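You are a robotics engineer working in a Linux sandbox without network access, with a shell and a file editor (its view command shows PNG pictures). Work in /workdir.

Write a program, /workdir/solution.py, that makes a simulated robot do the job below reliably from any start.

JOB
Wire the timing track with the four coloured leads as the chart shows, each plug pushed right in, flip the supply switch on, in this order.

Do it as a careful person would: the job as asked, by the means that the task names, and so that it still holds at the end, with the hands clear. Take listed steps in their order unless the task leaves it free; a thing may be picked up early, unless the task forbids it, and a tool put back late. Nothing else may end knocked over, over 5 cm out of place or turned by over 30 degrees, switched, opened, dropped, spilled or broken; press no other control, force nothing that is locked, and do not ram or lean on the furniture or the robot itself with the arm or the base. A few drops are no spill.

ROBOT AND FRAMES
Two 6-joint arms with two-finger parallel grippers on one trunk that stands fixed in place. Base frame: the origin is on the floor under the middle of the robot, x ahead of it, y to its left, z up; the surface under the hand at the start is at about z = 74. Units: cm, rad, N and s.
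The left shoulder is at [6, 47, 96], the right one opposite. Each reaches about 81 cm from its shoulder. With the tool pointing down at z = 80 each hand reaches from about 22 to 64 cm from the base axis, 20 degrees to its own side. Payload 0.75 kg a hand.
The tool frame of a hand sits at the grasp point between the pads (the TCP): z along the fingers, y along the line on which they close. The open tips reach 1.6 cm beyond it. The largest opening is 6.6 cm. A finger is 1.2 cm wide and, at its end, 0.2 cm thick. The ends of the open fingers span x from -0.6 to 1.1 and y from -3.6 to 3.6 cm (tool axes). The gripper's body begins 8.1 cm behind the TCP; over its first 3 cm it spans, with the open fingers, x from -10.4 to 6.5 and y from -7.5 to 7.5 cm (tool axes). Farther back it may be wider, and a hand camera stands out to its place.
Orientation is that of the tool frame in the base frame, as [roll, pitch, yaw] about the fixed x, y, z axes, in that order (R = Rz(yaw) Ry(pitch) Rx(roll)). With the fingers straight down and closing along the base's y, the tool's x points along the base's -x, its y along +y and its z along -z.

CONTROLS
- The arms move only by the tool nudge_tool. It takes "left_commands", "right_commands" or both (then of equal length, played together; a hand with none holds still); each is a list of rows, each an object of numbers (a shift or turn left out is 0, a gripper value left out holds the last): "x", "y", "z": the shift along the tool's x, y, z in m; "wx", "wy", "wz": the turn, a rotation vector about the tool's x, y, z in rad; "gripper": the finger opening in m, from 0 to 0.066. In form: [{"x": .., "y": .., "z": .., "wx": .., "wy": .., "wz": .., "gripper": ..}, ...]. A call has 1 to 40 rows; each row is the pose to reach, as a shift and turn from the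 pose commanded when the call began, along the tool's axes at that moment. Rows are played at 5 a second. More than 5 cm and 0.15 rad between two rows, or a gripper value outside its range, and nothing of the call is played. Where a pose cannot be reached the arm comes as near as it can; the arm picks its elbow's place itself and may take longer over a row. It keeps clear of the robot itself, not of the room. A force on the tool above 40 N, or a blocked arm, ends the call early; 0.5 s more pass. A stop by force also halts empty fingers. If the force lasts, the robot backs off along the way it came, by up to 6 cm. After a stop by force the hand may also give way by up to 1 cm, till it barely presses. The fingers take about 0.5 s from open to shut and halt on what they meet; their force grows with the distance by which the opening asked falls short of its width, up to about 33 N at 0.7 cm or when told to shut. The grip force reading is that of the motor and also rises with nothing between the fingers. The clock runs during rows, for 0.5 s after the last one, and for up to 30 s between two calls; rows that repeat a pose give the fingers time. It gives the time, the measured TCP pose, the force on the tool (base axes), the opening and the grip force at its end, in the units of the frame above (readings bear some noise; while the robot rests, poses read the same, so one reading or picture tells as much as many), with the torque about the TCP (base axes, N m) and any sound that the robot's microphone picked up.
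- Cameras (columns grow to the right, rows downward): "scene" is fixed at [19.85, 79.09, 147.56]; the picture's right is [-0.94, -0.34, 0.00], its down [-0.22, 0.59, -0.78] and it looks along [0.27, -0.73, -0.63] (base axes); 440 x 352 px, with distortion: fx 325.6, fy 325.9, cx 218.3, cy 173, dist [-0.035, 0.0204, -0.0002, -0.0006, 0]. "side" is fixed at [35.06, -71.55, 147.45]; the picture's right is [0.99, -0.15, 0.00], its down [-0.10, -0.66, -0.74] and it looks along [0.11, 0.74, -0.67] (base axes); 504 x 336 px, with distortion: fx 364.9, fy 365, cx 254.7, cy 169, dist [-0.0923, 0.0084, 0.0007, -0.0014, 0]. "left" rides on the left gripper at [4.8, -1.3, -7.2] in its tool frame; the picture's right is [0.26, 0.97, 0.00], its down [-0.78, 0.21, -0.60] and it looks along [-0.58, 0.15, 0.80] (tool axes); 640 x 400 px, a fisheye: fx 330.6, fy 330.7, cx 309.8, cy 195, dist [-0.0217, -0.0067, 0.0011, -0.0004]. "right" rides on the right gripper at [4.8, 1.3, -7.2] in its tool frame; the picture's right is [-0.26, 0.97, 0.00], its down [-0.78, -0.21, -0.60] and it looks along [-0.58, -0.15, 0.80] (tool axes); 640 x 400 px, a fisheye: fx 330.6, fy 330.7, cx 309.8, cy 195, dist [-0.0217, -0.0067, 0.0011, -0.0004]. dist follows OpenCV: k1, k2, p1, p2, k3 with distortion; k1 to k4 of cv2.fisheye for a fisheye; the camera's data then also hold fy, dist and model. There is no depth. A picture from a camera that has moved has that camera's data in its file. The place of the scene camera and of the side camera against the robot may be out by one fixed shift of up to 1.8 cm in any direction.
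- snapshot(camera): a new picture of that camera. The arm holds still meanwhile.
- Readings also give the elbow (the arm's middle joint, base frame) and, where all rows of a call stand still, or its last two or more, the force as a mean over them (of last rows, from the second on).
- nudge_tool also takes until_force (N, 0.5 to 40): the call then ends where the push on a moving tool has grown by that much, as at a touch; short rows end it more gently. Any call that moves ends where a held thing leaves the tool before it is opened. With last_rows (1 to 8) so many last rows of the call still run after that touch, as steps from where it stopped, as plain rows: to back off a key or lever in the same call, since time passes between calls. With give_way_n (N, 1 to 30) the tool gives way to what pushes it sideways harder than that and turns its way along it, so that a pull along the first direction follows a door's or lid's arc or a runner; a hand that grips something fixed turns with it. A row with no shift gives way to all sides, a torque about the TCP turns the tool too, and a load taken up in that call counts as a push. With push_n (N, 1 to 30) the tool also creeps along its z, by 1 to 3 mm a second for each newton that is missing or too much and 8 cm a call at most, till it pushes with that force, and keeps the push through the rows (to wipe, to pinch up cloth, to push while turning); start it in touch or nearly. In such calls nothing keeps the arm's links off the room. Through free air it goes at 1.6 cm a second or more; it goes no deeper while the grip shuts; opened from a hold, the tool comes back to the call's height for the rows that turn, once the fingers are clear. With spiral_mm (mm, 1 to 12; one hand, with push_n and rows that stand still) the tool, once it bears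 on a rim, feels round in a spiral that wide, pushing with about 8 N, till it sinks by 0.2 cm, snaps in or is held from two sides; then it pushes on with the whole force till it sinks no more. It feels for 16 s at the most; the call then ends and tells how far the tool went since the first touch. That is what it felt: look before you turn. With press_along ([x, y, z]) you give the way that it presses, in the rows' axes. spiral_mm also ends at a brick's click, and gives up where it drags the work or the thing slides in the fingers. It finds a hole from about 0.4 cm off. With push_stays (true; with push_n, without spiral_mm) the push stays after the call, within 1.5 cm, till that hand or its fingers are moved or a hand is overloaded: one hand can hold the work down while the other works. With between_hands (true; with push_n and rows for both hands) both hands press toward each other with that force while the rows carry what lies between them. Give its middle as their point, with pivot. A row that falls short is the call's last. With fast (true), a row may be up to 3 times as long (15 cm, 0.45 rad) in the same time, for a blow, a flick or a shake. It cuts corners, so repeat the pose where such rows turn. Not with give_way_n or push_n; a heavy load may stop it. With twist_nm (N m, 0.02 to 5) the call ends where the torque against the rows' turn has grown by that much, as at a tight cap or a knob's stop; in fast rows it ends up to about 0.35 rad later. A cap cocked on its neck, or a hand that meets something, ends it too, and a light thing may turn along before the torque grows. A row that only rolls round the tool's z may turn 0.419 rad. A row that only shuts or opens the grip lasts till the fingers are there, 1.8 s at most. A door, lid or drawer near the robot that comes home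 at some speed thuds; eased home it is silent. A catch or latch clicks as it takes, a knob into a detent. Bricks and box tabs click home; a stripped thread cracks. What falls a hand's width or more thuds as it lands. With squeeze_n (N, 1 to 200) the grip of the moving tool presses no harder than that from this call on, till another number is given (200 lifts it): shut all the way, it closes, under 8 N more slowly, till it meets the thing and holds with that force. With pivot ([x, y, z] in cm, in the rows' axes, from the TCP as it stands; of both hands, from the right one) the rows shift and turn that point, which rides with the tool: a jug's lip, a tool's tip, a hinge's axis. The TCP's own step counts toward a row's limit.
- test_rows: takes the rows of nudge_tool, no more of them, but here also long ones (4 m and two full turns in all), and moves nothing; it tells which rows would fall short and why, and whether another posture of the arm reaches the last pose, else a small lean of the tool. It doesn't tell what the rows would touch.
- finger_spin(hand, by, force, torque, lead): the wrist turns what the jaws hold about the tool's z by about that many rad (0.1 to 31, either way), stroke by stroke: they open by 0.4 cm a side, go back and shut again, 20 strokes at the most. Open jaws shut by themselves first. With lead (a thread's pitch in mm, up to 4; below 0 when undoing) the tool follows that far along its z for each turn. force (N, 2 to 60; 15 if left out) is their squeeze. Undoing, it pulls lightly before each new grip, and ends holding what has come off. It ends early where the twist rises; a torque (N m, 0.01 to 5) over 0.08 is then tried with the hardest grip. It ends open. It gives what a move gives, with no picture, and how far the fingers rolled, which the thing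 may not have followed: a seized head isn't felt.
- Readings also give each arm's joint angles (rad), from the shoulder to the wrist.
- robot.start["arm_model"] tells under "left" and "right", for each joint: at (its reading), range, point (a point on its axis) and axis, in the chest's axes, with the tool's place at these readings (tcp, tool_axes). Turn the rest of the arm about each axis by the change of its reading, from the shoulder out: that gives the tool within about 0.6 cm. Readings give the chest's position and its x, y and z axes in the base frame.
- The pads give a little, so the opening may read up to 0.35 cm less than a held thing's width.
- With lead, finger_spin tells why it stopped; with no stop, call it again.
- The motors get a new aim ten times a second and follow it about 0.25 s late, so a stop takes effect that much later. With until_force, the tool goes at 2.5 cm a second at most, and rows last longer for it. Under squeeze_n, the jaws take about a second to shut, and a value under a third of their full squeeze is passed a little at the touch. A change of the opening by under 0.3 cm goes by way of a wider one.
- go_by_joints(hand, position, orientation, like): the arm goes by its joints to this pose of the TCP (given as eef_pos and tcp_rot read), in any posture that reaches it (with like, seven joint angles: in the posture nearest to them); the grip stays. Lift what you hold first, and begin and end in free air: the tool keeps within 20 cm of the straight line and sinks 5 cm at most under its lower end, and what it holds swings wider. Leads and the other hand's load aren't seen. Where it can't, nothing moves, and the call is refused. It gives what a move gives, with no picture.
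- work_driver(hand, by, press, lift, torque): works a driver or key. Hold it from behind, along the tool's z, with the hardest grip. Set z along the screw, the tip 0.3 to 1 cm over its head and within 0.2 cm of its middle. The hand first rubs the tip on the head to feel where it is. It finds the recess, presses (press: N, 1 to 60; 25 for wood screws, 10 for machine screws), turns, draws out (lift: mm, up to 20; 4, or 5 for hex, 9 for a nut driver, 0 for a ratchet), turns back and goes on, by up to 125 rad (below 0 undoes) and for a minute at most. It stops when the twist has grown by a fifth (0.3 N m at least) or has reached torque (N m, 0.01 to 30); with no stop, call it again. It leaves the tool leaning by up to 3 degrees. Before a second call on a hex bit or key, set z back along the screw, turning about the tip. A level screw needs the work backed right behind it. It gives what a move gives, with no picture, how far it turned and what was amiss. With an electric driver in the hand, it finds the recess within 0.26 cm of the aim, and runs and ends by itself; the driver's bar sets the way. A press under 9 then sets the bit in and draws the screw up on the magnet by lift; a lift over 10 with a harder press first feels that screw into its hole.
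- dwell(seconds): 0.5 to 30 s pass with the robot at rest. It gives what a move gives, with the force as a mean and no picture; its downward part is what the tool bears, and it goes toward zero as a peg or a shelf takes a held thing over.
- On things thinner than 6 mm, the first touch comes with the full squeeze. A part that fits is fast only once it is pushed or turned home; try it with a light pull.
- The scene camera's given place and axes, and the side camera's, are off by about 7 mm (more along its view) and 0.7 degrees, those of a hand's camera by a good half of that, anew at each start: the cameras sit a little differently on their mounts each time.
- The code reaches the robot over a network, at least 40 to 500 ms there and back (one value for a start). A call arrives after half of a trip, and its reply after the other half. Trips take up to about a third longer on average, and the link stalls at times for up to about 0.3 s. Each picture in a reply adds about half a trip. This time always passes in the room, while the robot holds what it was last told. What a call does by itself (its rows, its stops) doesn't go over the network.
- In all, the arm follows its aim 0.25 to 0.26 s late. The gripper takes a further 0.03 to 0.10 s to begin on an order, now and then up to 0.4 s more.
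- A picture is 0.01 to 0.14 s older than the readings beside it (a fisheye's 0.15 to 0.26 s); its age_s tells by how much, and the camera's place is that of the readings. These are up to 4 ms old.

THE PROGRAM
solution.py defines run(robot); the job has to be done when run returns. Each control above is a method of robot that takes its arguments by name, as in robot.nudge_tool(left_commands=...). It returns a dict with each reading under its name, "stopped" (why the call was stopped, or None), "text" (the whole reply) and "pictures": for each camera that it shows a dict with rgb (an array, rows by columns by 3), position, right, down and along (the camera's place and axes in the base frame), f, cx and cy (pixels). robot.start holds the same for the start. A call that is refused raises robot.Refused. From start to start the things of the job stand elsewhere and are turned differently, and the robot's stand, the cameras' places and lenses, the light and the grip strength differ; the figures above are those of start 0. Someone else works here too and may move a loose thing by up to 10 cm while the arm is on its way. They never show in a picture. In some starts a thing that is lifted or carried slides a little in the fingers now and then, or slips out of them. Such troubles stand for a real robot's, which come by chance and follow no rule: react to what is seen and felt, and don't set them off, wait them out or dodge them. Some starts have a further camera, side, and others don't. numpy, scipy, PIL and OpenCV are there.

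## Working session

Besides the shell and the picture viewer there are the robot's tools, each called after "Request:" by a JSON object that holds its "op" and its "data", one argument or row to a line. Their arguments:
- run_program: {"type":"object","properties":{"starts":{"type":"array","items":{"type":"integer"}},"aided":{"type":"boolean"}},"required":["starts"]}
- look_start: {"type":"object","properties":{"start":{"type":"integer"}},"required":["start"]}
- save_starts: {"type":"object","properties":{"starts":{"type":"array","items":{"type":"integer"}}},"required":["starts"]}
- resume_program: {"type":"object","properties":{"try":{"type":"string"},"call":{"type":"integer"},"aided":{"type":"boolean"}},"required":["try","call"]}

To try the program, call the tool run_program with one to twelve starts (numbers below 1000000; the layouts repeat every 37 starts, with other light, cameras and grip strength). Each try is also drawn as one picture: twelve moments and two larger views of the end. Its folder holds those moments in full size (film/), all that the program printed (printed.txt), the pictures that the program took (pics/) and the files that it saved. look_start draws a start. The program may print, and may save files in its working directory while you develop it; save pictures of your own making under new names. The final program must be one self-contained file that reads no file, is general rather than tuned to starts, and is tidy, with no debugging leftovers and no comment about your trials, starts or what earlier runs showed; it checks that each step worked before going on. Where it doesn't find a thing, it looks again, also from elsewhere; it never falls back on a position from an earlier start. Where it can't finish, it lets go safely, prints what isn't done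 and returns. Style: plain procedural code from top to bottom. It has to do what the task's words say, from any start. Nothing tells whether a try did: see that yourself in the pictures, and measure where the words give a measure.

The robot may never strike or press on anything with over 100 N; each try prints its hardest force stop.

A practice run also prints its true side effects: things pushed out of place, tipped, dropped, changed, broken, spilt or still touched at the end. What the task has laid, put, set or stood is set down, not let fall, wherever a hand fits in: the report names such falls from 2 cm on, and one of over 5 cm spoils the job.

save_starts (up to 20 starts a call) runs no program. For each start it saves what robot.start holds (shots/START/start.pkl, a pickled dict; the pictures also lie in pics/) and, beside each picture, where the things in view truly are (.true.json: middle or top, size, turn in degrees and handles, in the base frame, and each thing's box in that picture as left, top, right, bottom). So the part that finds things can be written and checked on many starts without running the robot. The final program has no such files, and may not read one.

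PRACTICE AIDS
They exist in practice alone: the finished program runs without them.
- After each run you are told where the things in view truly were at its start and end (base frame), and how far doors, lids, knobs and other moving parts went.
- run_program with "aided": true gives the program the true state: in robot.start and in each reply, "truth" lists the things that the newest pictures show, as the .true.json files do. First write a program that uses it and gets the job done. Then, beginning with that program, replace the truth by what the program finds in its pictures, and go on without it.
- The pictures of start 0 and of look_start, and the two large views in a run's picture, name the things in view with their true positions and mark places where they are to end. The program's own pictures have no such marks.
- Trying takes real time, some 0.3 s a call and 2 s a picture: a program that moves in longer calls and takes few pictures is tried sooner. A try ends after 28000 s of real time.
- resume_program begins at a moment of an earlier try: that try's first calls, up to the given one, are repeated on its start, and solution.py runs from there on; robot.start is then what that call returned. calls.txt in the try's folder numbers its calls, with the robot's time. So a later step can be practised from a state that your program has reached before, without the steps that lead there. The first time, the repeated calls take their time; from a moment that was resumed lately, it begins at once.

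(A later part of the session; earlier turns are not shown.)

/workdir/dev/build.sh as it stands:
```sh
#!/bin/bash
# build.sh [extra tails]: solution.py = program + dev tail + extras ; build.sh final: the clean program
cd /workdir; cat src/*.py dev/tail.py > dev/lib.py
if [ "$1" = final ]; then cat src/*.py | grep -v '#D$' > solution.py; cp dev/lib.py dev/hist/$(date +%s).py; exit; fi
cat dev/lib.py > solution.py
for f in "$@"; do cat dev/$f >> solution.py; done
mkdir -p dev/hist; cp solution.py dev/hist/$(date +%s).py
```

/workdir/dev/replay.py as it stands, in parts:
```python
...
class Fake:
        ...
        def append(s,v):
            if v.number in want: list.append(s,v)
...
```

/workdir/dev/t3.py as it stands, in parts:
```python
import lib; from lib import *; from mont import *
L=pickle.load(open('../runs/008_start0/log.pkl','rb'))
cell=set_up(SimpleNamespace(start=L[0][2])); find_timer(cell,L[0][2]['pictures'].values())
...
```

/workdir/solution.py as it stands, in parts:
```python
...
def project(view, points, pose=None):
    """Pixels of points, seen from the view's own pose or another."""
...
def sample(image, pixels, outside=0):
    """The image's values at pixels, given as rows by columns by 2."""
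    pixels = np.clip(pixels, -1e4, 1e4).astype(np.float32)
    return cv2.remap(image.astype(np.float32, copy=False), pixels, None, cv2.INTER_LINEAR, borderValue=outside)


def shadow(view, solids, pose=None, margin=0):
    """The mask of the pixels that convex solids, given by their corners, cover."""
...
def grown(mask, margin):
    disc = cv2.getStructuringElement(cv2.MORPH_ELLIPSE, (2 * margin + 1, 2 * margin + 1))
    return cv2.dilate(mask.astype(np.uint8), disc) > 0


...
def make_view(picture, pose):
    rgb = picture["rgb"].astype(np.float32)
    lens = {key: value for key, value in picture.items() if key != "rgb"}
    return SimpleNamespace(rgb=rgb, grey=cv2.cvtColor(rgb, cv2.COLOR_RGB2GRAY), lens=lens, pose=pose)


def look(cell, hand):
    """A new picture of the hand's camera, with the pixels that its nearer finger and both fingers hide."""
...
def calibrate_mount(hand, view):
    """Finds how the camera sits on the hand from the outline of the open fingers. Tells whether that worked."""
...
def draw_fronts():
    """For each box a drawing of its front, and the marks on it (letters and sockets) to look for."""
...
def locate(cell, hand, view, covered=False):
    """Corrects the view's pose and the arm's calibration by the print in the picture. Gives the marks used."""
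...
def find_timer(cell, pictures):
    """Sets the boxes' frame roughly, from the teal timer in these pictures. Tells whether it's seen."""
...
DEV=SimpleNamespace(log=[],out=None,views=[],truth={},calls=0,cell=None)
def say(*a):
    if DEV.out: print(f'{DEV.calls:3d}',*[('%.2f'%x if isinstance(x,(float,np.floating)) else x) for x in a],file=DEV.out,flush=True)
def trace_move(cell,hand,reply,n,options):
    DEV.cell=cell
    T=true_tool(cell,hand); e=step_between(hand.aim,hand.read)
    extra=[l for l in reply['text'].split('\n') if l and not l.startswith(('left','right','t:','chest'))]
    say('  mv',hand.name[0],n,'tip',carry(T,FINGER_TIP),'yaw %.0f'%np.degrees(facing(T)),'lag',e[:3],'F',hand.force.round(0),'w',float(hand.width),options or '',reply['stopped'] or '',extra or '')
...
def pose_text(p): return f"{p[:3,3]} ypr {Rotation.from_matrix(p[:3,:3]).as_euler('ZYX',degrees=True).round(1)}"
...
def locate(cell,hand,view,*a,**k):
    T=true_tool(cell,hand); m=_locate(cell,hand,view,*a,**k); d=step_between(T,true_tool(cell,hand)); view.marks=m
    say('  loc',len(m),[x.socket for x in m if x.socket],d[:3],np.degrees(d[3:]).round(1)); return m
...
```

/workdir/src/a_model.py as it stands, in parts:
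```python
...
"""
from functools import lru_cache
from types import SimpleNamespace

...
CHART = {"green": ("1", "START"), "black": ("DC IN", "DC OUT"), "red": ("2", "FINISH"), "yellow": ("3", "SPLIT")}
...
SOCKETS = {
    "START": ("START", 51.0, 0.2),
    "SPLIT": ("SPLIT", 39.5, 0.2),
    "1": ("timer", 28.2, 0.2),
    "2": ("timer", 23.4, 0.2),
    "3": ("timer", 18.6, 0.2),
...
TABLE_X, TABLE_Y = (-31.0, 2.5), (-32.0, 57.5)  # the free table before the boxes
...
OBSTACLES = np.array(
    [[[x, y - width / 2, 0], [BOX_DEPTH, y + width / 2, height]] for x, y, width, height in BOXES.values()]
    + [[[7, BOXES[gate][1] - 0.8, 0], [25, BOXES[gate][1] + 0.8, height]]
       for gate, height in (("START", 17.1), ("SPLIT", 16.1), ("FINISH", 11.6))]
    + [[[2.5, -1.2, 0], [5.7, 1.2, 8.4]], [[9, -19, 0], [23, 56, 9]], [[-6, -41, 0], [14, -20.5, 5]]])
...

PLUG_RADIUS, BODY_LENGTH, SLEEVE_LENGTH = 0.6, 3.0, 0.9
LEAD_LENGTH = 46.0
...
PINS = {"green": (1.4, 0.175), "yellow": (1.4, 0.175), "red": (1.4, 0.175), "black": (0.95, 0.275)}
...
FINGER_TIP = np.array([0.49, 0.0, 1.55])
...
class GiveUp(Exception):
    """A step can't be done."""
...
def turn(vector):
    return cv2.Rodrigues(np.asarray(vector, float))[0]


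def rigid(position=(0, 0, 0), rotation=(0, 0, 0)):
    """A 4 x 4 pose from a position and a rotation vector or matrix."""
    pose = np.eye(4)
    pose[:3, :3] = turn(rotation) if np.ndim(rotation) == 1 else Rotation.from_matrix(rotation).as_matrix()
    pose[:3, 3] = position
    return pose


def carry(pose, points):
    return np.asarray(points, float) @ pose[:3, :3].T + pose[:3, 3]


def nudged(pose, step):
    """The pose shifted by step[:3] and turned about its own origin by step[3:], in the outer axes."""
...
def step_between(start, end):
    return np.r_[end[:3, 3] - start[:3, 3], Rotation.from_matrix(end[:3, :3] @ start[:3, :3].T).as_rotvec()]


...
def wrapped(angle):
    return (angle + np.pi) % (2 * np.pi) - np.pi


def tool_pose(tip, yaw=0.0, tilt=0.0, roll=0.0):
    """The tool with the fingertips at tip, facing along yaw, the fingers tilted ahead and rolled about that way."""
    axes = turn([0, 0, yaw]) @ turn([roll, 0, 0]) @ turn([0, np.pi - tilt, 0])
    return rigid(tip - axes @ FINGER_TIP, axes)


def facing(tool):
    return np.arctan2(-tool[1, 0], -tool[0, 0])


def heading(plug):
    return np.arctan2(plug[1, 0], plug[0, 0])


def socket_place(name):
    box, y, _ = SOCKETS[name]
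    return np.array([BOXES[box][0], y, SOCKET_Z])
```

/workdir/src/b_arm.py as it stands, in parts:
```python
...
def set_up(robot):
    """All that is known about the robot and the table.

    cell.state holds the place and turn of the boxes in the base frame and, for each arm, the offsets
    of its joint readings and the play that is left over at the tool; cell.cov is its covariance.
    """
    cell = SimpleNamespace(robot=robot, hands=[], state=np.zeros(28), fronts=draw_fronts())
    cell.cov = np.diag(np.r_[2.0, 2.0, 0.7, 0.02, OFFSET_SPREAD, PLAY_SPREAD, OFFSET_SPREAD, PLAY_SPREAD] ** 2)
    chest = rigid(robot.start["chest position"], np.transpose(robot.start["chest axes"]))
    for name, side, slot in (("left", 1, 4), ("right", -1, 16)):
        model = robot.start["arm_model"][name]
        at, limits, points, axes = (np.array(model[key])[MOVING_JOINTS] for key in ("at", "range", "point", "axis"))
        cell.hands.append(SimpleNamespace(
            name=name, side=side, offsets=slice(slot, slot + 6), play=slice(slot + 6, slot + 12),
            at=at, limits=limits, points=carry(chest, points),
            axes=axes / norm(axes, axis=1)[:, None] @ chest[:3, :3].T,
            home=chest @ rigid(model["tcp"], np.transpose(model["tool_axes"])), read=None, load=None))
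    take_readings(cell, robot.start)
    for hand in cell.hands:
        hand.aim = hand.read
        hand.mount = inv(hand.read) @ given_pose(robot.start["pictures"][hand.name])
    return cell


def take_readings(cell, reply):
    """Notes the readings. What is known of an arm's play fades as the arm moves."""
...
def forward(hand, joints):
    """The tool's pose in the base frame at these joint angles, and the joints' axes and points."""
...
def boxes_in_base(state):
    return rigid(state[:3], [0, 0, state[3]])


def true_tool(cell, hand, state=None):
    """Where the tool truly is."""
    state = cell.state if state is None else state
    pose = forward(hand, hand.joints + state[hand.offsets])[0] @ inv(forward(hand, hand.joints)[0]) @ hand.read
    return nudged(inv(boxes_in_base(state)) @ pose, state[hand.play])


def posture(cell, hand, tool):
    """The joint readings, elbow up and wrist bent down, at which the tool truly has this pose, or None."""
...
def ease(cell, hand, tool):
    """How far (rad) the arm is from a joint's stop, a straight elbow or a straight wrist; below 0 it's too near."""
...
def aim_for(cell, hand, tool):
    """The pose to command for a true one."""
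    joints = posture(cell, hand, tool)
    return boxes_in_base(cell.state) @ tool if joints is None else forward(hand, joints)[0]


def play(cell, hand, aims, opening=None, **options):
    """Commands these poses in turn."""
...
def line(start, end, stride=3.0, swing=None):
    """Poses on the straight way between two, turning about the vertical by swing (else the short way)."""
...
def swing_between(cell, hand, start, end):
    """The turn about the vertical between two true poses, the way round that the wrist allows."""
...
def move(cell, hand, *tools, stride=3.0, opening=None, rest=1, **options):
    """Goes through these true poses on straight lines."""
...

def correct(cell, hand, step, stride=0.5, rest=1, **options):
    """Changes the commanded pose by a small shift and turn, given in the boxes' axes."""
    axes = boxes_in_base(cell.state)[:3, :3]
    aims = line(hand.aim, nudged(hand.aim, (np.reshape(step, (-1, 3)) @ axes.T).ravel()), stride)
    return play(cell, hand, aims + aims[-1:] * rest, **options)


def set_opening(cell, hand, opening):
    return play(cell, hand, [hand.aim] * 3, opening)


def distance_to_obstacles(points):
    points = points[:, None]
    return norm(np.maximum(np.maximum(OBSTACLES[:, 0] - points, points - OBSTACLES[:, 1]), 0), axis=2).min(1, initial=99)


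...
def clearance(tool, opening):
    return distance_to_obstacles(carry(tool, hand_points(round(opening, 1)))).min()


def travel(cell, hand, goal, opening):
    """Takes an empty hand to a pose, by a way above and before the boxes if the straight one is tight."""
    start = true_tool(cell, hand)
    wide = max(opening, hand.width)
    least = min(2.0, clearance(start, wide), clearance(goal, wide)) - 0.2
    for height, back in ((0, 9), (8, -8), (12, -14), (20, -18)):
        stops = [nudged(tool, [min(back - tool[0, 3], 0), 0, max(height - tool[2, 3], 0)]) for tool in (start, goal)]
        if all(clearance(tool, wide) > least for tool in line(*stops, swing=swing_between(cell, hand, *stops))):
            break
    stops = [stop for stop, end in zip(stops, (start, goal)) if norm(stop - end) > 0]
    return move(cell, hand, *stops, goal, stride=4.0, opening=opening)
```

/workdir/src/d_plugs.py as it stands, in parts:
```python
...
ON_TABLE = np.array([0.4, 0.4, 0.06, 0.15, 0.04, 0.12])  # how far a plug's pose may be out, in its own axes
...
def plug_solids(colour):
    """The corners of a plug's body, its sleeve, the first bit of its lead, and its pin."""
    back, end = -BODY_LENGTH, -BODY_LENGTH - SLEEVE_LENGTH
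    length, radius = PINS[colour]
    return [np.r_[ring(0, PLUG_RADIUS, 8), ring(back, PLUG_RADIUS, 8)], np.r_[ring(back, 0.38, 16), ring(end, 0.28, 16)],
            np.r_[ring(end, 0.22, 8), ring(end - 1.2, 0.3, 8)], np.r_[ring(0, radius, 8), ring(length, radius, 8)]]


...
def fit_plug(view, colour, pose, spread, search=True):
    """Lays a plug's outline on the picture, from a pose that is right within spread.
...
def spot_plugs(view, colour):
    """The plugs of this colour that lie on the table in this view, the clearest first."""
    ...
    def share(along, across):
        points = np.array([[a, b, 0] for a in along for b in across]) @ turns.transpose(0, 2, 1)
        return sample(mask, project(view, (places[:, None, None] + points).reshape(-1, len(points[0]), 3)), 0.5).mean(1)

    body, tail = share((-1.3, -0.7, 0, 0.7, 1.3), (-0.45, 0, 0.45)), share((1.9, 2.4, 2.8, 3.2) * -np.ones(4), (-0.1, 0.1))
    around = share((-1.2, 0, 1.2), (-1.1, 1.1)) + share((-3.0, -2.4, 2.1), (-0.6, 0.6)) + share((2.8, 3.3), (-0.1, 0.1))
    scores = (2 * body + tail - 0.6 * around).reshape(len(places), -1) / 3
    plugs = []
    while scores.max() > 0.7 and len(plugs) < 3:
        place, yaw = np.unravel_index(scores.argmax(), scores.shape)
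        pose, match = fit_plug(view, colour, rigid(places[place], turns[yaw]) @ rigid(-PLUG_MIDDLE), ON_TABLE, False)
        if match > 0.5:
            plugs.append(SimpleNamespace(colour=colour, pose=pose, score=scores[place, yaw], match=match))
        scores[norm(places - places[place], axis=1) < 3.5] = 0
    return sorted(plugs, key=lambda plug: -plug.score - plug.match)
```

```bash
cd /workdir; python3 - <<'E'
import pickle
L=pickle.load(open('runs/008_start0/log.pkl','rb'))
print({k:v for k,v in L[54][2].items() if not k.startswith(('left','right','text','truth'))})
s=open('src/a_model.py').read()
s=s.replace("= 0.6, 3.0, 0.9","= 0.593, 3.0, 0.9")
open('src/a_model.py','w').write(s)
s=open('src/b_arm.py').read()
s=s.replace("read=None, load=None))","read=None, load=None, adrift=True))")
s=s.replace("state=np.zeros(28), fronts=draw_fronts())","state=np.zeros(28), fronts=draw_fronts(), seated={},\n                           setbacks=Counter(), chance=np.random.default_rng(0))")
s=s.replace('''            hand.aim = hand.read
            break
''','''            hand.aim, hand.adrift = hand.read, True
            raise GiveUp(f"the {hand.name} hand was stopped: {reply['stopped']}")
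''')
a=s.index('def correct(')
s=s[:a]+'''def within_reach(cell, hand, *tools, margin=0.0):
    """Whether the arm can take these poses and the straight ways between them."""
    if any(ease(cell, hand, tool) < margin for tool in tools):
        return False
    return all(ease(cell, hand, tool) > -0.04 for start, end in zip(tools, tools[1:])
               for tool in line(start, end, swing=swing_between(cell, hand, start, end))[1:-1:2])


'''+s[a:]
s=s.replace('''    return move(cell, hand, *stops, goal, stride=4.0, opening=opening)
''','''    move(cell, hand, *stops, goal, stride=4.0, opening=opening)
    if hand.adrift or norm(step_between(hand.aim, hand.read) * [1, 1, 1, 20, 20, 20]) > 3:
        realign(cell, hand)


def realign(cell, hand):
    """Commands the aim anew in absolute terms, as the rows count from a pose that a stop leaves unknown."""
    joints = posture(cell, hand, inv(boxes_in_base(cell.state)) @ hand.aim)
    like = np.insert(hand.joints if joints is None else joints, 2, 0.0)
    reply = cell.robot.go_by_joints(hand=hand.name, position=hand.aim[:3, 3].tolist(), like=like.tolist(),
                                    orientation=Rotation.from_matrix(hand.aim[:3, :3]).as_euler("xyz").tolist())
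    take_readings(cell, reply)
    trace_move(cell, hand, reply, 0, 'BY JOINTS')  #D
    hand.adrift = bool(reply["stopped"])
    if hand.adrift:
        hand.aim = hand.read
''')
open('src/b_arm.py','w').write(s)
s=open('src/a_model.py').read()
s=s.replace("from functools import lru_cache\n","from collections import Counter\nfrom functools import lru_cache\nfrom itertools import product\n")
open('src/a_model.py','w').write(s)
s=open('src/d_plugs.py').read()
s+='''def find_lead(view, colour, spot):
    """The place and direction of a lead on the table near a spot, or None."""
    along, across = np.mgrid[-1.2:1.21:0.1, -1.4:1.41:0.05]
    points = np.dstack([along, across, 0 * along])
    points = points[sample(view.colours[colour] & ~view.hidden, project(view, carry(spot, points))) > 0.5]
    if len(points) < 60 or np.ptp(points[:, 0]) < 1.0:
        return None
    slope, offset = np.polyfit(points[:, 0], points[:, 1], 1)
    if np.std(points[:, 1] - slope * points[:, 0]) > 0.25:
        return None
    return spot @ rigid([0, offset, 0], [0, 0, np.arctan(slope)])


'''
open('src/d_plugs.py','w').write(s)
E
cat > src/e_work.py <<'E'
# ---------------------------------------------------------------- looking around

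WIDE, NARROW = 6.6, 2.7  # openings of the fingers
TILT = 0.35  # of the fingers, ahead from the vertical
PLAN_STEP = 0.2  # cm between the points of the plan of the table


def park(cell, hand):
    """Raises the open hand over its own side of the table, out of the other one's way."""
    travel(cell, hand, tool_pose(np.array([-16, hand.side * 34 - cell.state[1], 29]), -hand.side * 0.26), WIDE)


def get_bearings(cell):
    """Finds how the cameras sit on the hands, and where the boxes are for either arm."""
    pictures = cell.robot.start["pictures"]
    if not find_timer(cell, pictures.values()):
        raise GiveUp("the timer isn't to be seen")
    for hand in cell.hands:
        calibrate_mount(hand, make_view(pictures[hand.name], None))
    for hand in cell.hands:
        park(cell, hand)
    for hand in cell.hands:
        for x, y, z, yaw in ((-13, 27, 10, -0.26), (-10, 36, 6, 0.3)) if hand.side > 0 else ((-13, 2, 10, 0.26), (-10, 3, 6, 0.7)):
            move(cell, hand, tool_pose(np.array([x, y, z]), yaw, TILT))
            locate(cell, hand, look(cell, hand))
        park(cell, hand)


def look_at_table(cell, hand):
    """A view in which neither the boxes nor the plugs in them count as leads."""
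    view = look(cell, hand)
    locate(cell, hand, view, seated_shadow(cell, view))
    near = [box for box in OBSTACLES if (box.mean(0) - view.pose[:3, 3]) @ view.pose[:3, 2] > 0]
    view.colours["black"] &= ~shadow(view, [np.array(list(product(*box.T))) for box in near])
    for socket, colour in cell.seated.items():
        view.colours[colour] &= ~shadow(view, [plug_solids(colour)[0] + socket_place(socket)], margin=4)
    return view


def seated_shadow(cell, view):
    return shadow(view, [part + socket_place(socket) for socket, colour in cell.seated.items()
                         for part in plug_solids(colour)[:3]], margin=2)


def survey(cell, aside=0.0):
    """Looks over the table with both hands. Draws a plan of each colour, and gives the loose plugs, clearest first."""
    x, y = np.mgrid[TABLE_X[0]:TABLE_X[1]:PLAN_STEP, TABLE_Y[0]:TABLE_Y[1]:PLAN_STEP]
    places = np.dstack([x, y, 0 * x + 0.3])
    cell.plan, nearest, plugs = {colour: np.zeros(x.shape, np.float32) for colour in CHART}, 0 * x + 99, []
    for hand in cell.hands:
        for tilt in (-0.3, 0.17):
            tip = np.array([-14.5 + 8 * tilt, 19 + hand.side * 21 + aside, 29])
            travel(cell, hand, tool_pose(tip, -hand.side * 0.26, tilt), WIDE)
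            view = look_at_table(cell, hand)
            pixels, distance = project(view, places), norm(places - view.pose[:3, 3], axis=2)
            better = (sample(grown(view.hidden, 2), pixels, 1) < 0.01) & (distance < nearest)
            nearest[better] = distance[better]
            for colour, sockets in CHART.items():
                cell.plan[colour][better] = sample(view.colours[colour], pixels)[better]
                if set(sockets) - set(cell.seated):
                    plugs += spot_plugs(view, colour)
    kept = []
    for plug in sorted(plugs, key=lambda plug: -plug.clarity):
        if all(other.colour != plug.colour or norm(other.pose[:3, 3] - plug.pose[:3, 3]) > 4 for other in kept):
            kept.append(plug)
            say('plug', plug.colour, pose_text(plug.pose), plug.clarity, 'crowd', crowding(cell, plug.colour, plug.pose @ rigid(GRIP_POINT)))  #D
    DEV.plan = cell.plan  #D
    return kept


def on_plan(plan, points):
    return sample(plan, (points[..., 1::-1] - [TABLE_Y[0], TABLE_X[0]]) / PLAN_STEP)


def crowding(cell, colour, spot, length=1.0, width=1.7):
    """How much of the room that the fingers need about a spot on a lead is taken by other leads, or by its own turns."""
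    along, across = np.mgrid[-length:length:11j, -width:width:21j]
    points = carry(spot, np.dstack([along, across, 0 * along]))
    return np.max([on_plan(plan, points) * ((name != colour) | (abs(across) > 1.2))
                   for name, plan in cell.plan.items()], axis=0).mean()


def follow_lead(cell, plug, count):
    """Spots along a plug's lead, a cm apart, as far as it can be made out."""
    plan = cv2.GaussianBlur(cell.plan[plug.colour], (0, 0), 1)
    tail = carry(plug.pose, [-BODY_LENGTH - SLEEVE_LENGTH, 0, 0])
    spots, unseen = [rigid([tail[0], tail[1], 0.2], [0, 0, heading(plug.pose)])], 0
    bends = np.linspace(-0.6, 0.6, 25)
    ways = -np.c_[np.cos(bends), np.sin(bends), 0 * bends]
    while len(spots) < count and unseen < 3:
        scores = on_plan(plan, carry(spots[-1], ways[:, None] * np.linspace(0.5, 2, 7)[:, None])).mean(1)
        best = (scores - 0.2 * abs(bends)).argmax()
        unseen = unseen + 1 if scores[best] < 0.15 else 0
        spots.append(spots[-1] @ rigid(ways[best], [0, 0, bends[best]]))
    return spots[:len(spots) - unseen]


# ---------------------------------------------------------------- picking up and laying down

GRIP_POINT = np.array([-1.8, 0.0, 0.0])
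IN_HAND = np.array([0.2, 0.06, 0.2, 0.2, 0.08, 0.015])


def grip_pose(spot, tilt, roll=0.0, back=0.0, height=0.0):
    """The tool with the fingertips astride a spot, at this height over the table."""
    tip = carry(spot, [-back, 0, 0])
    tip[2] = 0.54 * abs(np.sin(tilt)) + NARROW / 2 * abs(np.sin(roll)) + height
    return tool_pose(tip, heading(spot), tilt, roll)


def hover_pose(spot, tilt, roll=0.0):
    tool = grip_pose(spot, tilt, roll)
    return tool @ rigid([0.8, 0, -7])


def can_grip(cell, hand, spot, tilt, roll=0.0, margin=0.0):
    tools = grip_pose(spot, tilt, roll), hover_pose(spot, tilt, roll)
    return all(clearance(tool, NARROW) > 0.7 and ease(cell, hand, tool) > margin for tool in tools)


def touch_down(cell, hand):
    """Lowers the hand in small steps until it no longer follows them."""
    for _ in range(10):
        height = hand.read[2, 3]
        correct(cell, hand, [0, 0, -0.35])
        if height - hand.read[2, 3] < 0.12 and hand.read[2, 3] - hand.aim[2, 3] > 0.35:
            return


def reach_down(cell, hand, spot, tilt, roll, find):
    """Sets the open fingertips on the table astride a spot, which find(view, spot, close) sights anew on the way."""
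    def sight(close):
        found = find(look_at_table(cell, hand), spot, close)
        if found is None or clearance(grip_pose(found, tilt, roll), NARROW) < 0.3:
            raise GiveUp("the lead doesn't lie as it did")
        say('sight', pose_text(found))  #D
        return found

    travel(cell, hand, hover_pose(spot, tilt, roll), NARROW)
    spot = sight(False)
    for _ in range(3):
        move(cell, hand, grip_pose(spot, tilt, roll, height=1.8))
        spot = sight(True)
        correct(cell, hand, step_between(true_tool(cell, hand), grip_pose(spot, tilt, roll, height=0.1)))
        touch_down(cell, hand)
        spot = sight(True)
        miss = carry(inv(spot) @ true_tool(cell, hand), FINGER_TIP)
        say('miss', miss)  #D
        if abs(miss[0]) < 0.5 and abs(miss[1]) < 0.6:
            return spot
        correct(cell, hand, [0, 0, 4.5], stride=1.5)
    raise GiveUp("the fingers don't come down astride the lead")


def pick(cell, hand, plug, tilt):
    """Grips a plug from behind and lifts it to about the sockets' height."""
    def find(view, spot, close):
        pose = spot @ rigid(-GRIP_POINT)
        if close:
            pose, match = fit_plug(view, plug.colour, pose, ON_TABLE * [1, 1, 3, 1, 1, 1])
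            say('match', match)  #D
            return pose @ rigid(GRIP_POINT) if match > 0.5 else None
        found = [other for other in spot_plugs(view, plug.colour) if norm(step_between(pose, other.pose) * [1, 1, 1, 0, 0, 5]) < 3]
        return found[0].pose @ rigid(GRIP_POINT) if found else None

    spot = reach_down(cell, hand, plug.pose @ rigid(GRIP_POINT), tilt, 0.0, find)
    hand.load = SimpleNamespace(colour=plug.colour, pose=inv(true_tool(cell, hand)) @ spot @ rigid(-GRIP_POINT))
    set_opening(cell, hand, 0)
    correct(cell, hand, [0, 0, 5], stride=1.5)


def load_pose(cell, hand):
    return true_tool(cell, hand) @ hand.load.pose


def look_at_load(cell, hand):
    """Sees how the plug sits in the fingers, and where the hand is before the boxes. Gives the marks that it saw."""
    if not 0.9 < hand.width < 1.3:
        raise GiveUp("the fingers don't hold just the plug")
    view, load = look(cell, hand), hand.load
    roll = np.arctan2(-load.pose[1, 2], load.pose[1, 1])
    between_pads = rigid(carry(load.pose, GRIP_POINT) * [1, 0, 1], [0, np.arctan2(-load.pose[2, 0], load.pose[0, 0]), 0])
    tool = true_tool(cell, hand)
    pose, match = fit_plug(view, load.colour, tool @ between_pads @ rigid(-GRIP_POINT, [roll, 0, 0]), IN_HAND)
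    if match < 0.5:
        raise GiveUp("the plug has shifted in the fingers")
    load.pose = inv(tool) @ pose
    covered = shadow(view, [carry(pose, part) for part in plug_solids(load.colour)], margin=2)
    marks = locate(cell, hand, view, covered | seated_shadow(cell, view))
    say('load', pose_text(rigid(rotation=[0, np.pi, 0]) @ load.pose), match, 'at', pose_text(load_pose(cell, hand)))  #D
    return marks


def low_way(start, goal):
    """The poses by which a hand carries a plug: low, and clear of the boxes and of the table's edge."""
    first, last = carry(start, FINGER_TIP), carry(goal, FINGER_TIP)
    return [nudged(start, [np.clip(first[0], -18, -11) - first[0], 0.15 * (last[1] - first[1]), 3.8 - first[2]]),
            nudged(goal, [min(-11 - last[0], 0), 0, 3.8 - last[2]]), goal]


def let_go(cell, hand):
    """Sets down what the hand holds, opens the fingers and lifts them off."""
    if hand.load and hand.width > 0.12:
        tool = true_tool(cell, hand)
        tip = carry(tool, FINGER_TIP)
        if tip[2] > 2.5:
            correct(cell, hand, [min(-9 - tip[0], 0), 0, 0], stride=1.5)
            move(cell, hand, grip_pose(rigid([min(tip[0], -9), tip[1], 0], [0, 0, facing(tool)]), TILT, height=1.5))
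        touch_down(cell, hand)
    hand.load = None
    set_opening(cell, hand, max(hand.width, NARROW))
    if true_tool(cell, hand)[2, 3] < 8:
        correct(cell, hand, -6 * true_tool(cell, hand)[:3, 2], stride=1.5)


def hand_over(cell, hand, plug, tilt, spot):
    """Lays a plug where the other hand can take it."""
    pick(cell, hand, plug, tilt)
    move(cell, hand, *low_way(true_tool(cell, hand), grip_pose(spot, tilt, height=0.8)))
    let_go(cell, hand)


def pull_clear(cell, hand, colour, spot, tilt, roll, goal):
    """Takes a lead at a spot and draws it along the table, so that its plug comes to lie free."""
    reach_down(cell, hand, spot, tilt, roll, lambda view, near, close: find_lead(view, colour, near))
    hand.load = SimpleNamespace(colour=colour)
    set_opening(cell, hand, 0)
    if not 0.12 < hand.width < 0.5:
        raise GiveUp("the fingers missed the lead")
    correct(cell, hand, [0, 0, 3], stride=1.5)
    move(cell, hand, grip_pose(goal, tilt, height=1.6), grip_pose(goal, tilt, height=0.4), stride=2.0)
    let_go(cell, hand)


# ---------------------------------------------------------------- plugging in

IN_SOCKET = np.array([0.5, 0.03, 0.03, 0.2, 0.03, 0.02])


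def socket_pose(socket, tilt, roll, back=0.0):
    """The tool when the plug that it holds is this far from home."""
    tip = socket_place(socket) + turn([roll, 0, 0]) @ (GRIP_POINT - [back, 0, 0.45])
    return tool_pose(tip, 0.0, tilt, roll)


def roll_for(cell, hand, socket, tilt):
    """The least roll toward its own side with which a hand reaches a socket, or None."""
    for roll in -hand.side * np.radians([0, 8, 16, 24, 32]):
        tools = [socket_pose(socket, tilt, roll, back) for back in (-1.5, 5)]
        if clearance(socket_pose(socket, tilt, roll), NARROW) > 0.7 and within_reach(cell, hand, *tools, margin=0.03):
            return roll
    return None


def aligned_pose(cell, hand, socket, gap):
    """The tool when its plug points straight into the socket, with this gap before the pin's tip."""
    axes = load_pose(cell, hand)[:3, :3]
    place = socket_place(socket) - [gap + PINS[hand.load.colour][0], 0, 0]
    return rigid(place, turn(np.cross(axes[:, 0], [1, 0, 0])) @ axes) @ inv(hand.load.pose)


def enter_socket(cell, hand, socket, offset):
    """Brings the pin into the socket's mouth. Tells whether it went in.

    The hand only ever advances, so that the joints' friction holds it back by a steady lag, which is made up for.
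    """
    lags = []
    for gap in (2.2, 1.4, 0.7, -0.6):
        if gap in (2.2, -0.6) and not look_at_load(cell, hand):
            raise GiveUp(f"{socket} isn't to be seen")
        home = aligned_pose(cell, hand, socket, -PINS[hand.load.colour][0])
        if clearance(home, NARROW) < 0.25 or ease(cell, hand, home) < -0.03:
            raise GiveUp("the plug sits badly in the fingers")
        lags.append(step_between(hand.aim, hand.read))
        aim = aim_for(cell, hand, nudged(aligned_pose(cell, hand, socket, gap), offset))
        aim = aim @ inv(forward(hand, hand.joints)[0]) @ hand.read
        aims = line(hand.aim, nudged(aim, -np.mean(lags[-3:], axis=0)), 0.3)
        play(cell, hand, aims + aims[-1:])
        say('tip err', carry(load_pose(cell, hand), [PINS[hand.load.colour][0], 0, 0]) - socket_place(socket), gap)  #D
    return carry(load_pose(cell, hand), [PINS[hand.load.colour][0], 0, 0])[0] - socket_place(socket)[0] > 0.25


def push_home(cell, hand, socket):
    """Pushes the plug on, a little harder each time, until it snaps in. Tells whether it did."""
    rest = socket_place(socket)[0] - load_pose(cell, hand)[0, 3]
    for step in (rest + 0.5, 0.3, 0.3, 0.3):
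        if "snap" in correct(cell, hand, [step, 0, 0], stride=0.3)["text"]:
            return True
    return False


def gap_at(cell, hand, socket, colour):
    """How far a plug stands out of its socket, as the hand's camera sees it; None if there is none."""
    view = look(cell, hand)
    locate(cell, hand, view, seated_shadow(cell, view))
    pose, match = fit_plug(view, colour, rigid(socket_place(socket)), IN_SOCKET)
    say('gap', socket, socket_place(socket)[0] - pose[0, 3], match)  #D
    return socket_place(socket)[0] - pose[0, 3] if match > 0.5 else None


def plug_in(cell, hand, plug, tilt, socket, roll):
    """Takes a plug from the table and pushes it home in a socket."""
    pick(cell, hand, plug, tilt)
    move(cell, hand, *low_way(true_tool(cell, hand), socket_pose(socket, tilt, roll, 4.5)))
    for offset in ((0, 0, 0), (0, 0, 0.08), (0, 0, -0.08)):
        entered = enter_socket(cell, hand, socket, np.array(offset))
        look_at_load(cell, hand)  #D
        snapped = entered and push_home(cell, hand, socket)
        say('RESULT', socket, hand.name, entered, snapped)  #D
        if snapped:
            break
        correct(cell, hand, [-3, 0, 0], stride=1.0)
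        move(cell, hand, aligned_pose(cell, hand, socket, 5.0), aligned_pose(cell, hand, socket, 2.8), stride=1.0)
    else:
        raise GiveUp(f"the plug doesn't go into {socket}")
    cell.seated[socket] = plug.colour
    correct(cell, hand, [(hand.read - hand.aim)[0, 3] + 0.3, 0, 0])
    look_at_load(cell, hand); say('BIAS', socket, load_pose(cell, hand)[:3, 3] - socket_place(socket))  #D
    hand.load = None
    let_go(cell, hand)
    gap = gap_at(cell, hand, socket, plug.colour)
    if gap is None or gap > 0.25:
        del cell.seated[socket]
        raise GiveUp(f"the plug didn't stay in {socket}")


E
cat > src/f_plan.py <<'E'
# ---------------------------------------------------------------- choosing the next step

TILTS = np.radians([20, 26, 14, 33])


def slack(cell, colour, places, used=0.0):
    """How much of a lead that is plugged in at one end is to spare with a point of it at these places."""
    for socket in CHART[colour]:
        if socket in cell.seated:
            return LEAD_LENGTH - used - norm(places - socket_place(socket) + [BODY_LENGTH + SLEEVE_LENGTH, 0, 0], axis=-1)
    return LEAD_LENGTH + 0 * places[..., 0]


def plan_plugging(cell, plug, socket):
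    """The step that takes a plug straight to its socket, or None."""
    spot, steps = plug.pose @ rigid(GRIP_POINT), []
    for hand, tilt in product(cell.hands, TILTS):
        roll = roll_for(cell, hand, socket, tilt) if can_grip(cell, hand, spot, tilt) else None
        start = grip_pose(spot, tilt)
        if roll is not None and within_reach(cell, hand, start, *low_way(start, socket_pose(socket, tilt, roll, 5))):
            steps.append((abs(roll) + 2 * abs(tilt - TILT), (plug_in, hand, plug, tilt, socket, roll)))
    return min(steps, key=lambda step: step[0])[1] if steps else None


def plan_handing_over(cell, plug, socket):
    """The step that lays a plug on a free spot from which it can be taken to its socket, or None."""
    start = plug.pose @ rigid(GRIP_POINT)
    givers = [(hand, tilt) for tilt, hand in product(TILTS, cell.hands) if can_grip(cell, hand, start, tilt)]
    takers = [(hand, tilt) for tilt, hand in product(TILTS[:2], cell.hands) if roll_for(cell, hand, socket, tilt) is not None]
    spots = [rigid([x, y - cell.state[1], 0], [0, 0, yaw])
             for x, y, yaw in product(range(-23, -9, 2), range(-8, 9, 2), np.radians(range(-75, 76, 25)))]

    def cost(spot):
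        way = step_between(start, spot)
        return (25 * crowding(cell, None, spot, 3.0, 3.0) + 0.03 * norm(way[:3]) - 0.03 * spot[0, 3]
                + 0.5 * abs(wrapped(heading(spot) - heading(start))) + 0.1 * cell.chance.random())

    for spot in sorted(spots, key=cost) if givers else []:
        if slack(cell, plug.colour, carry(spot, [-3, 0, 0])) < 3 or norm((spot - start)[:2, 3]) < 3:
            continue
        for hand, tilt in givers[:2]:
            tool = grip_pose(start, tilt)
            if (can_grip(cell, hand, spot, tilt) and any(can_grip(cell, taker, spot, other, margin=0.06) for taker, other in takers)
                    and within_reach(cell, hand, tool, *low_way(tool, grip_pose(spot, tilt)))):
                return hand_over, hand, plug, tilt, spot
    return None


def plan_pulling(cell, plug):
    """The step that draws a plug by its lead to where there's room around it, or None."""
    taken = np.max([plan for colour, plan in cell.plan.items() if colour != plug.colour], axis=0) > 0.5
    room = PLAN_STEP * cv2.distanceTransform((~taken).astype(np.uint8), cv2.DIST_L2, 5)
    start, options = carry(plug.pose, GRIP_POINT) * [1, 1, 0], []
    for length, spot in list(enumerate(follow_lead(cell, plug, 26)))[3:]:
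        if crowding(cell, plug.colour, spot) > 0.02:
            continue
        ways = np.array([[x, y, 0] for x, y in product(range(-20, 21, 2), repeat=2)])
        goals, trailing = spot[:3, 3] + ways, start + 0 * ways
        for part in np.linspace(0.1, 1, 10):
            lead = spot[:3, 3] + part * ways - trailing
            trailing = trailing + lead * np.maximum(1 - norm(spot[:3, 3] - start) / norm(lead, axis=1), 0)[:, None]
        costs = (0.04 * norm(ways, axis=1) + 0.03 * length - 0.5 * np.minimum(on_plan(room, trailing[None])[0], 3.5)
                 - 0.5 * np.minimum(distance_to_obstacles(trailing), 7) + 0.2 * cell.chance.random(len(ways)))
        good = ((goals[:, 0] > TABLE_X[0] + 3) & (goals[:, 0] < -7) & (goals[:, 1] < TABLE_Y[1] - 5)
                & (norm(trailing - start, axis=1) > 3) & (slack(cell, plug.colour, goals, length) > 3))
        options += [(costs[index], spot, goals[index]) for index in np.argsort(costs) if good[index]][:6]
    for _, spot, place in sorted(options, key=lambda option: option[0]):
        for roll, tilt, about, hand in product((0.0, 0.25, -0.25), (0.1, 0.3), (0, np.pi), cell.hands):
            turned = spot @ rigid(rotation=[0, 0, about])
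            goal = rigid(place, turned[:3, :3])
            if (can_grip(cell, hand, turned, tilt, roll) and can_grip(cell, hand, goal, tilt)
                    and within_reach(cell, hand, grip_pose(turned, tilt, roll), grip_pose(goal, tilt))):
                return pull_clear, hand, plug.colour, turned, tilt, roll, goal
    return None


def choose_step(cell, plugs):
    """The next step, as a function with its hand and further arguments, or None.

    Plugs that lie free go first, and a lead's end on the timer last, so that a loose end is only ever pulled.
    """
    options = []
    for rank, (colour, sockets) in enumerate(CHART.items()):
        empty = [socket for socket in sockets if socket not in cell.seated]
        loose = [plug for plug in plugs if plug.colour == colour][:len(empty)]
        middle = np.mean([SOCKETS[socket][1] for socket in sockets])
        for socket in empty if loose else []:
            plug = max(loose, key=lambda plug: plug.pose[1, 3] * (SOCKETS[socket][1] - middle))
            cost = 0.05 * rank + 0.4 * cell.setbacks[socket] + 3 * (len(empty) - len(loose))
            cost += (0.3, 2.0)[len(empty) - 1] * (socket == sockets[0])
            crowded = crowding(cell, colour, plug.pose @ rigid(GRIP_POINT)) > 0.03
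            options += [(cost + 1.5 * crowded, False, plug, socket), (cost + 1, True, plug, socket)]
    for _, pull, plug, socket in sorted(options, key=lambda option: option[0]):
        step = plan_pulling(cell, plug) if pull else plan_plugging(cell, plug, socket) or plan_handing_over(cell, plug, socket)
        if step:
            say('STEP', socket, step[0].__name__, step[1].name, *[pose_text(a) if np.ndim(a) == 2 else a for a in step[3:]])  #D
            return socket, step
    return None, None


def wire(cell):
    """Plugs in all that is still loose, with a new look at the table before each step."""
    fruitless = 0
    for _ in range(45):
        if len(cell.seated) == len(SOCKETS):
            return
        if fruitless == 5:
            break
        socket, step = choose_step(cell, survey(cell, (0, 6, -6, 12, -12)[fruitless]))
        fruitless = 0 if step else fruitless + 1
        if step:
            action, hand, *arguments = step
            try:
                park(cell, cell.hands[hand.side > 0])
                action(cell, hand, *arguments)
            except GiveUp as reason:
                say('SETBACK', socket, reason)  #D
                cell.setbacks[socket] += 1
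                let_go(cell, hand)
                if sum(cell.setbacks.values()) > 5: break  #D
            park(cell, hand)
    raise GiveUp("a plug can't be found, reached or pushed in")


# ---------------------------------------------------------------- the switch

SWITCH = np.array([4.1, 0.0, 7.9])


def switch_on(cell):
    hand = cell.hands[1]
    travel(cell, hand, tool_pose(SWITCH + [-4, 0, 7], 0, TILT), WIDE)
    locate(cell, hand, look(cell, hand))
    move(cell, hand, tool_pose(SWITCH + [-0.6, 0, 2], 0, TILT), opening=0)
    correct(cell, hand, step_between(true_tool(cell, hand), tool_pose(SWITCH + [-0.6, 0, 0.8], 0, TILT)))
    for _ in range(6):
        if "click" in correct(cell, hand, [0, 0, -0.3])["text"]:
            break
    correct(cell, hand, [0, 0, 5], stride=1.5)
    travel(cell, hand, tool_pose(SWITCH + [-4, 0, 7], 0, TILT), WIDE)
    locate(cell, hand, look(cell, hand))
    park(cell, hand)


def run(robot):
    cell = set_up(robot)
    try:
        get_bearings(cell)
        wire(cell)
        switch_on(cell)
    except GiveUp as reason:
        print("Not done:", reason, sorted(set(SOCKETS) - set(cell.seated)))
E
python3 - <<'E'
s=open('/workdir/src/d_plugs.py').read()
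s=s.replace("score=scores[place, yaw], match=match))","clarity=scores[place, yaw] + 0.2 * match))").replace("-plug.score - plug.match","-plug.clarity")
s=s.replace("    while scores.max() > 0.7 and len(plugs) < 3:","    while scores.max() > 0.75 and len(plugs) < 3:").replace("        if match > 0.5:\n            plugs","        if match > 0.4:\n            plugs")
open('/workdir/src/d_plugs.py','w').write(s)
E
sed -i 's|code=code or .*|code=code or os.environ.get("CODE") or d+"/solution.py"|' dev/replay.py
dev/build.sh; python3 -c "import solution"
```

```text
{'stopped': None, 't': 65.7, 'chest position': [-0.05, -0.01, 96.0], 'chest axes': [[1.0, 0.0, 0.0004], [0.0, 1.0, 0.0001], [-0.0004, -0.0001, 1.0]], 'heard': 'snap', 'pictures': {}}
```

Request:
{"op": "run_program", "data": {
  "starts": [0,26],
  "aided": true
}}

```text
start 0: the program ran to its end; ended at 578 s after 434 calls; force stops 3, the hardest at 42 N; side effects: yellow lead is still touched; picture: runs/009_start0/film.png
truly, at the start (base frame, cm): yellow lead middle [30.1, -3.3, 74.2]; yellow plug middle [29.0, 21.9, 74.6], turned 3.0 degrees; yellow plug middle [31.3, -28.5, 74.6], turned 3.0 degrees; black lead middle [34.3, 14.4, 74.2]; black plug middle [32.6, 39.4, 74.6], turned 4.0 degrees; black plug middle [36.1, -10.6, 74.6], turned 4.0 degrees; red lead middle [48.9, 1.6, 74.2]; red plug middle [48.8, 26.9, 74.6], turned 0.0 degrees; red plug middle [49.0, -23.6, 74.6], turned 0.0 degrees; green lead middle [43.0, 11.1, 74.2]; green plug middle [39.8, 36.2, 74.6], turned 7.0 degrees; green plug middle [46.2, -13.9, 74.6], turned 7.0 degrees; supply switch middle [59.1, -13.0, 81.5], turned to -12.0 degrees (shut -12.0, open 12.0)
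truly, at the end (base frame, cm): yellow lead middle [44.9, 20.2, 76.8]; yellow plug middle [55.2, 26.5, 78.0], turned -89.0 degrees; yellow plug middle [53.7, 5.7, 78.0], turned 90.0 degrees; black lead middle [26.7, 16.4, 74.1]; black plug middle [32.4, 31.3, 74.7], turned -56.0 degrees; black plug middle [40.6, 17.9, 74.7], turned 137.0 degrees; red lead middle [46.9, -7.9, 74.9]; red plug middle [46.6, 17.3, 74.7], turned -3.0 degrees; red plug middle [55.2, -27.5, 78.0], turned 91.0 degrees; green lead middle [40.2, 27.3, 75.1]; green plug middle [55.2, 38.0, 78.0], turned -89.0 degrees; green plug middle [49.6, 15.1, 74.8], turned 61.0 degrees; supply switch middle [59.1, -13.0, 81.5], turned to -12.0 degrees (shut -12.0, open 12.0); playmat middle [58.5, -43.3, 76.0], its own corners [[51.8, -34.4, 74.5], [50.1, -51.7, 74.5], [62.9, -49.3, 74.5], [63.8, -34.4, 74.5]], 27% lying open; mat tray middle [58.5, -43.5, 75.7], turned -90.0 degrees
truly, parts that move: supply switch turns from -12 (shut) to 12 (open) degrees: -12 at the start, -12 to -12 on the way, -12 at the end
Not done: a plug can't be found, reached or pushed in ['1', '2']

start 26: the program ran to its end; ended at 282 s after 210 calls; force stops 5, the hardest at 40 N; side effects: none; picture: runs/009_start26/film.png
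truly, at the start (base frame, cm): yellow lead middle [30.2, 10.1, 74.2]; yellow plug middle [30.3, 35.3, 74.6], turned 0.0 degrees; yellow plug middle [30.1, -15.2, 74.6], turned 0.0 degrees; black lead middle [41.8, 1.0, 74.2]; black plug middle [41.9, 26.1, 74.6], turned 0.0 degrees; black plug middle [41.6, -24.0, 74.6], turned 0.0 degrees; red lead middle [47.9, 4.4, 74.2]; red plug middle [49.3, 27.6, 74.6], turned -33.0 degrees; red plug middle [48.5, -19.6, 74.6], turned -15.0 degrees; green lead middle [52.5, 20.5, 74.3]; green plug middle [55.7, 45.3, 74.6], turned -10.0 degrees; green plug middle [46.3, -3.4, 74.6], turned -20.0 degrees; supply switch middle [59.1, -8.0, 81.5], turned to -12.0 degrees (shut -12.0, open 12.0)
truly, at the end (base frame, cm): yellow lead middle [30.3, 10.1, 74.3]; yellow plug middle [29.9, 35.3, 74.6], turned 4.0 degrees; yellow plug middle [30.1, -15.2, 74.7], turned 0.0 degrees; black lead middle [41.7, 1.0, 74.3]; black plug middle [41.9, 26.1, 74.6], turned 0.0 degrees; black plug middle [41.6, -24.0, 74.7], turned 0.0 degrees; red lead middle [46.9, -3.7, 74.9]; red plug middle [48.5, 21.2, 74.7], turned -8.0 degrees; red plug middle [55.2, -22.5, 77.9], turned 93.0 degrees; green lead middle [51.6, 20.3, 74.3]; green plug middle [55.7, 45.2, 74.7], turned -9.0 degrees; green plug middle [43.7, -3.6, 74.7], turned -27.0 degrees; supply switch middle [59.1, -8.0, 81.5], turned to -12.0 degrees (shut -12.0, open 12.0); playmat middle [58.5, -38.3, 76.0], its own corners [[51.8, -29.4, 74.5], [50.1, -46.7, 74.5], [62.9, -44.3, 74.5], [63.8, -29.4, 74.5]], 27% lying open; mat tray middle [58.5, -38.5, 75.7], turned -90.0 degrees
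truly, parts that move: supply switch turns from -12 (shut) to 12 (open) degrees: -12 at the start, -12 to -12 on the way, -12 at the end
Not done: a plug can't be found, reached or pushed in ['1', '2', '3', 'DC IN', 'DC OUT', 'SPLIT', 'START']
```

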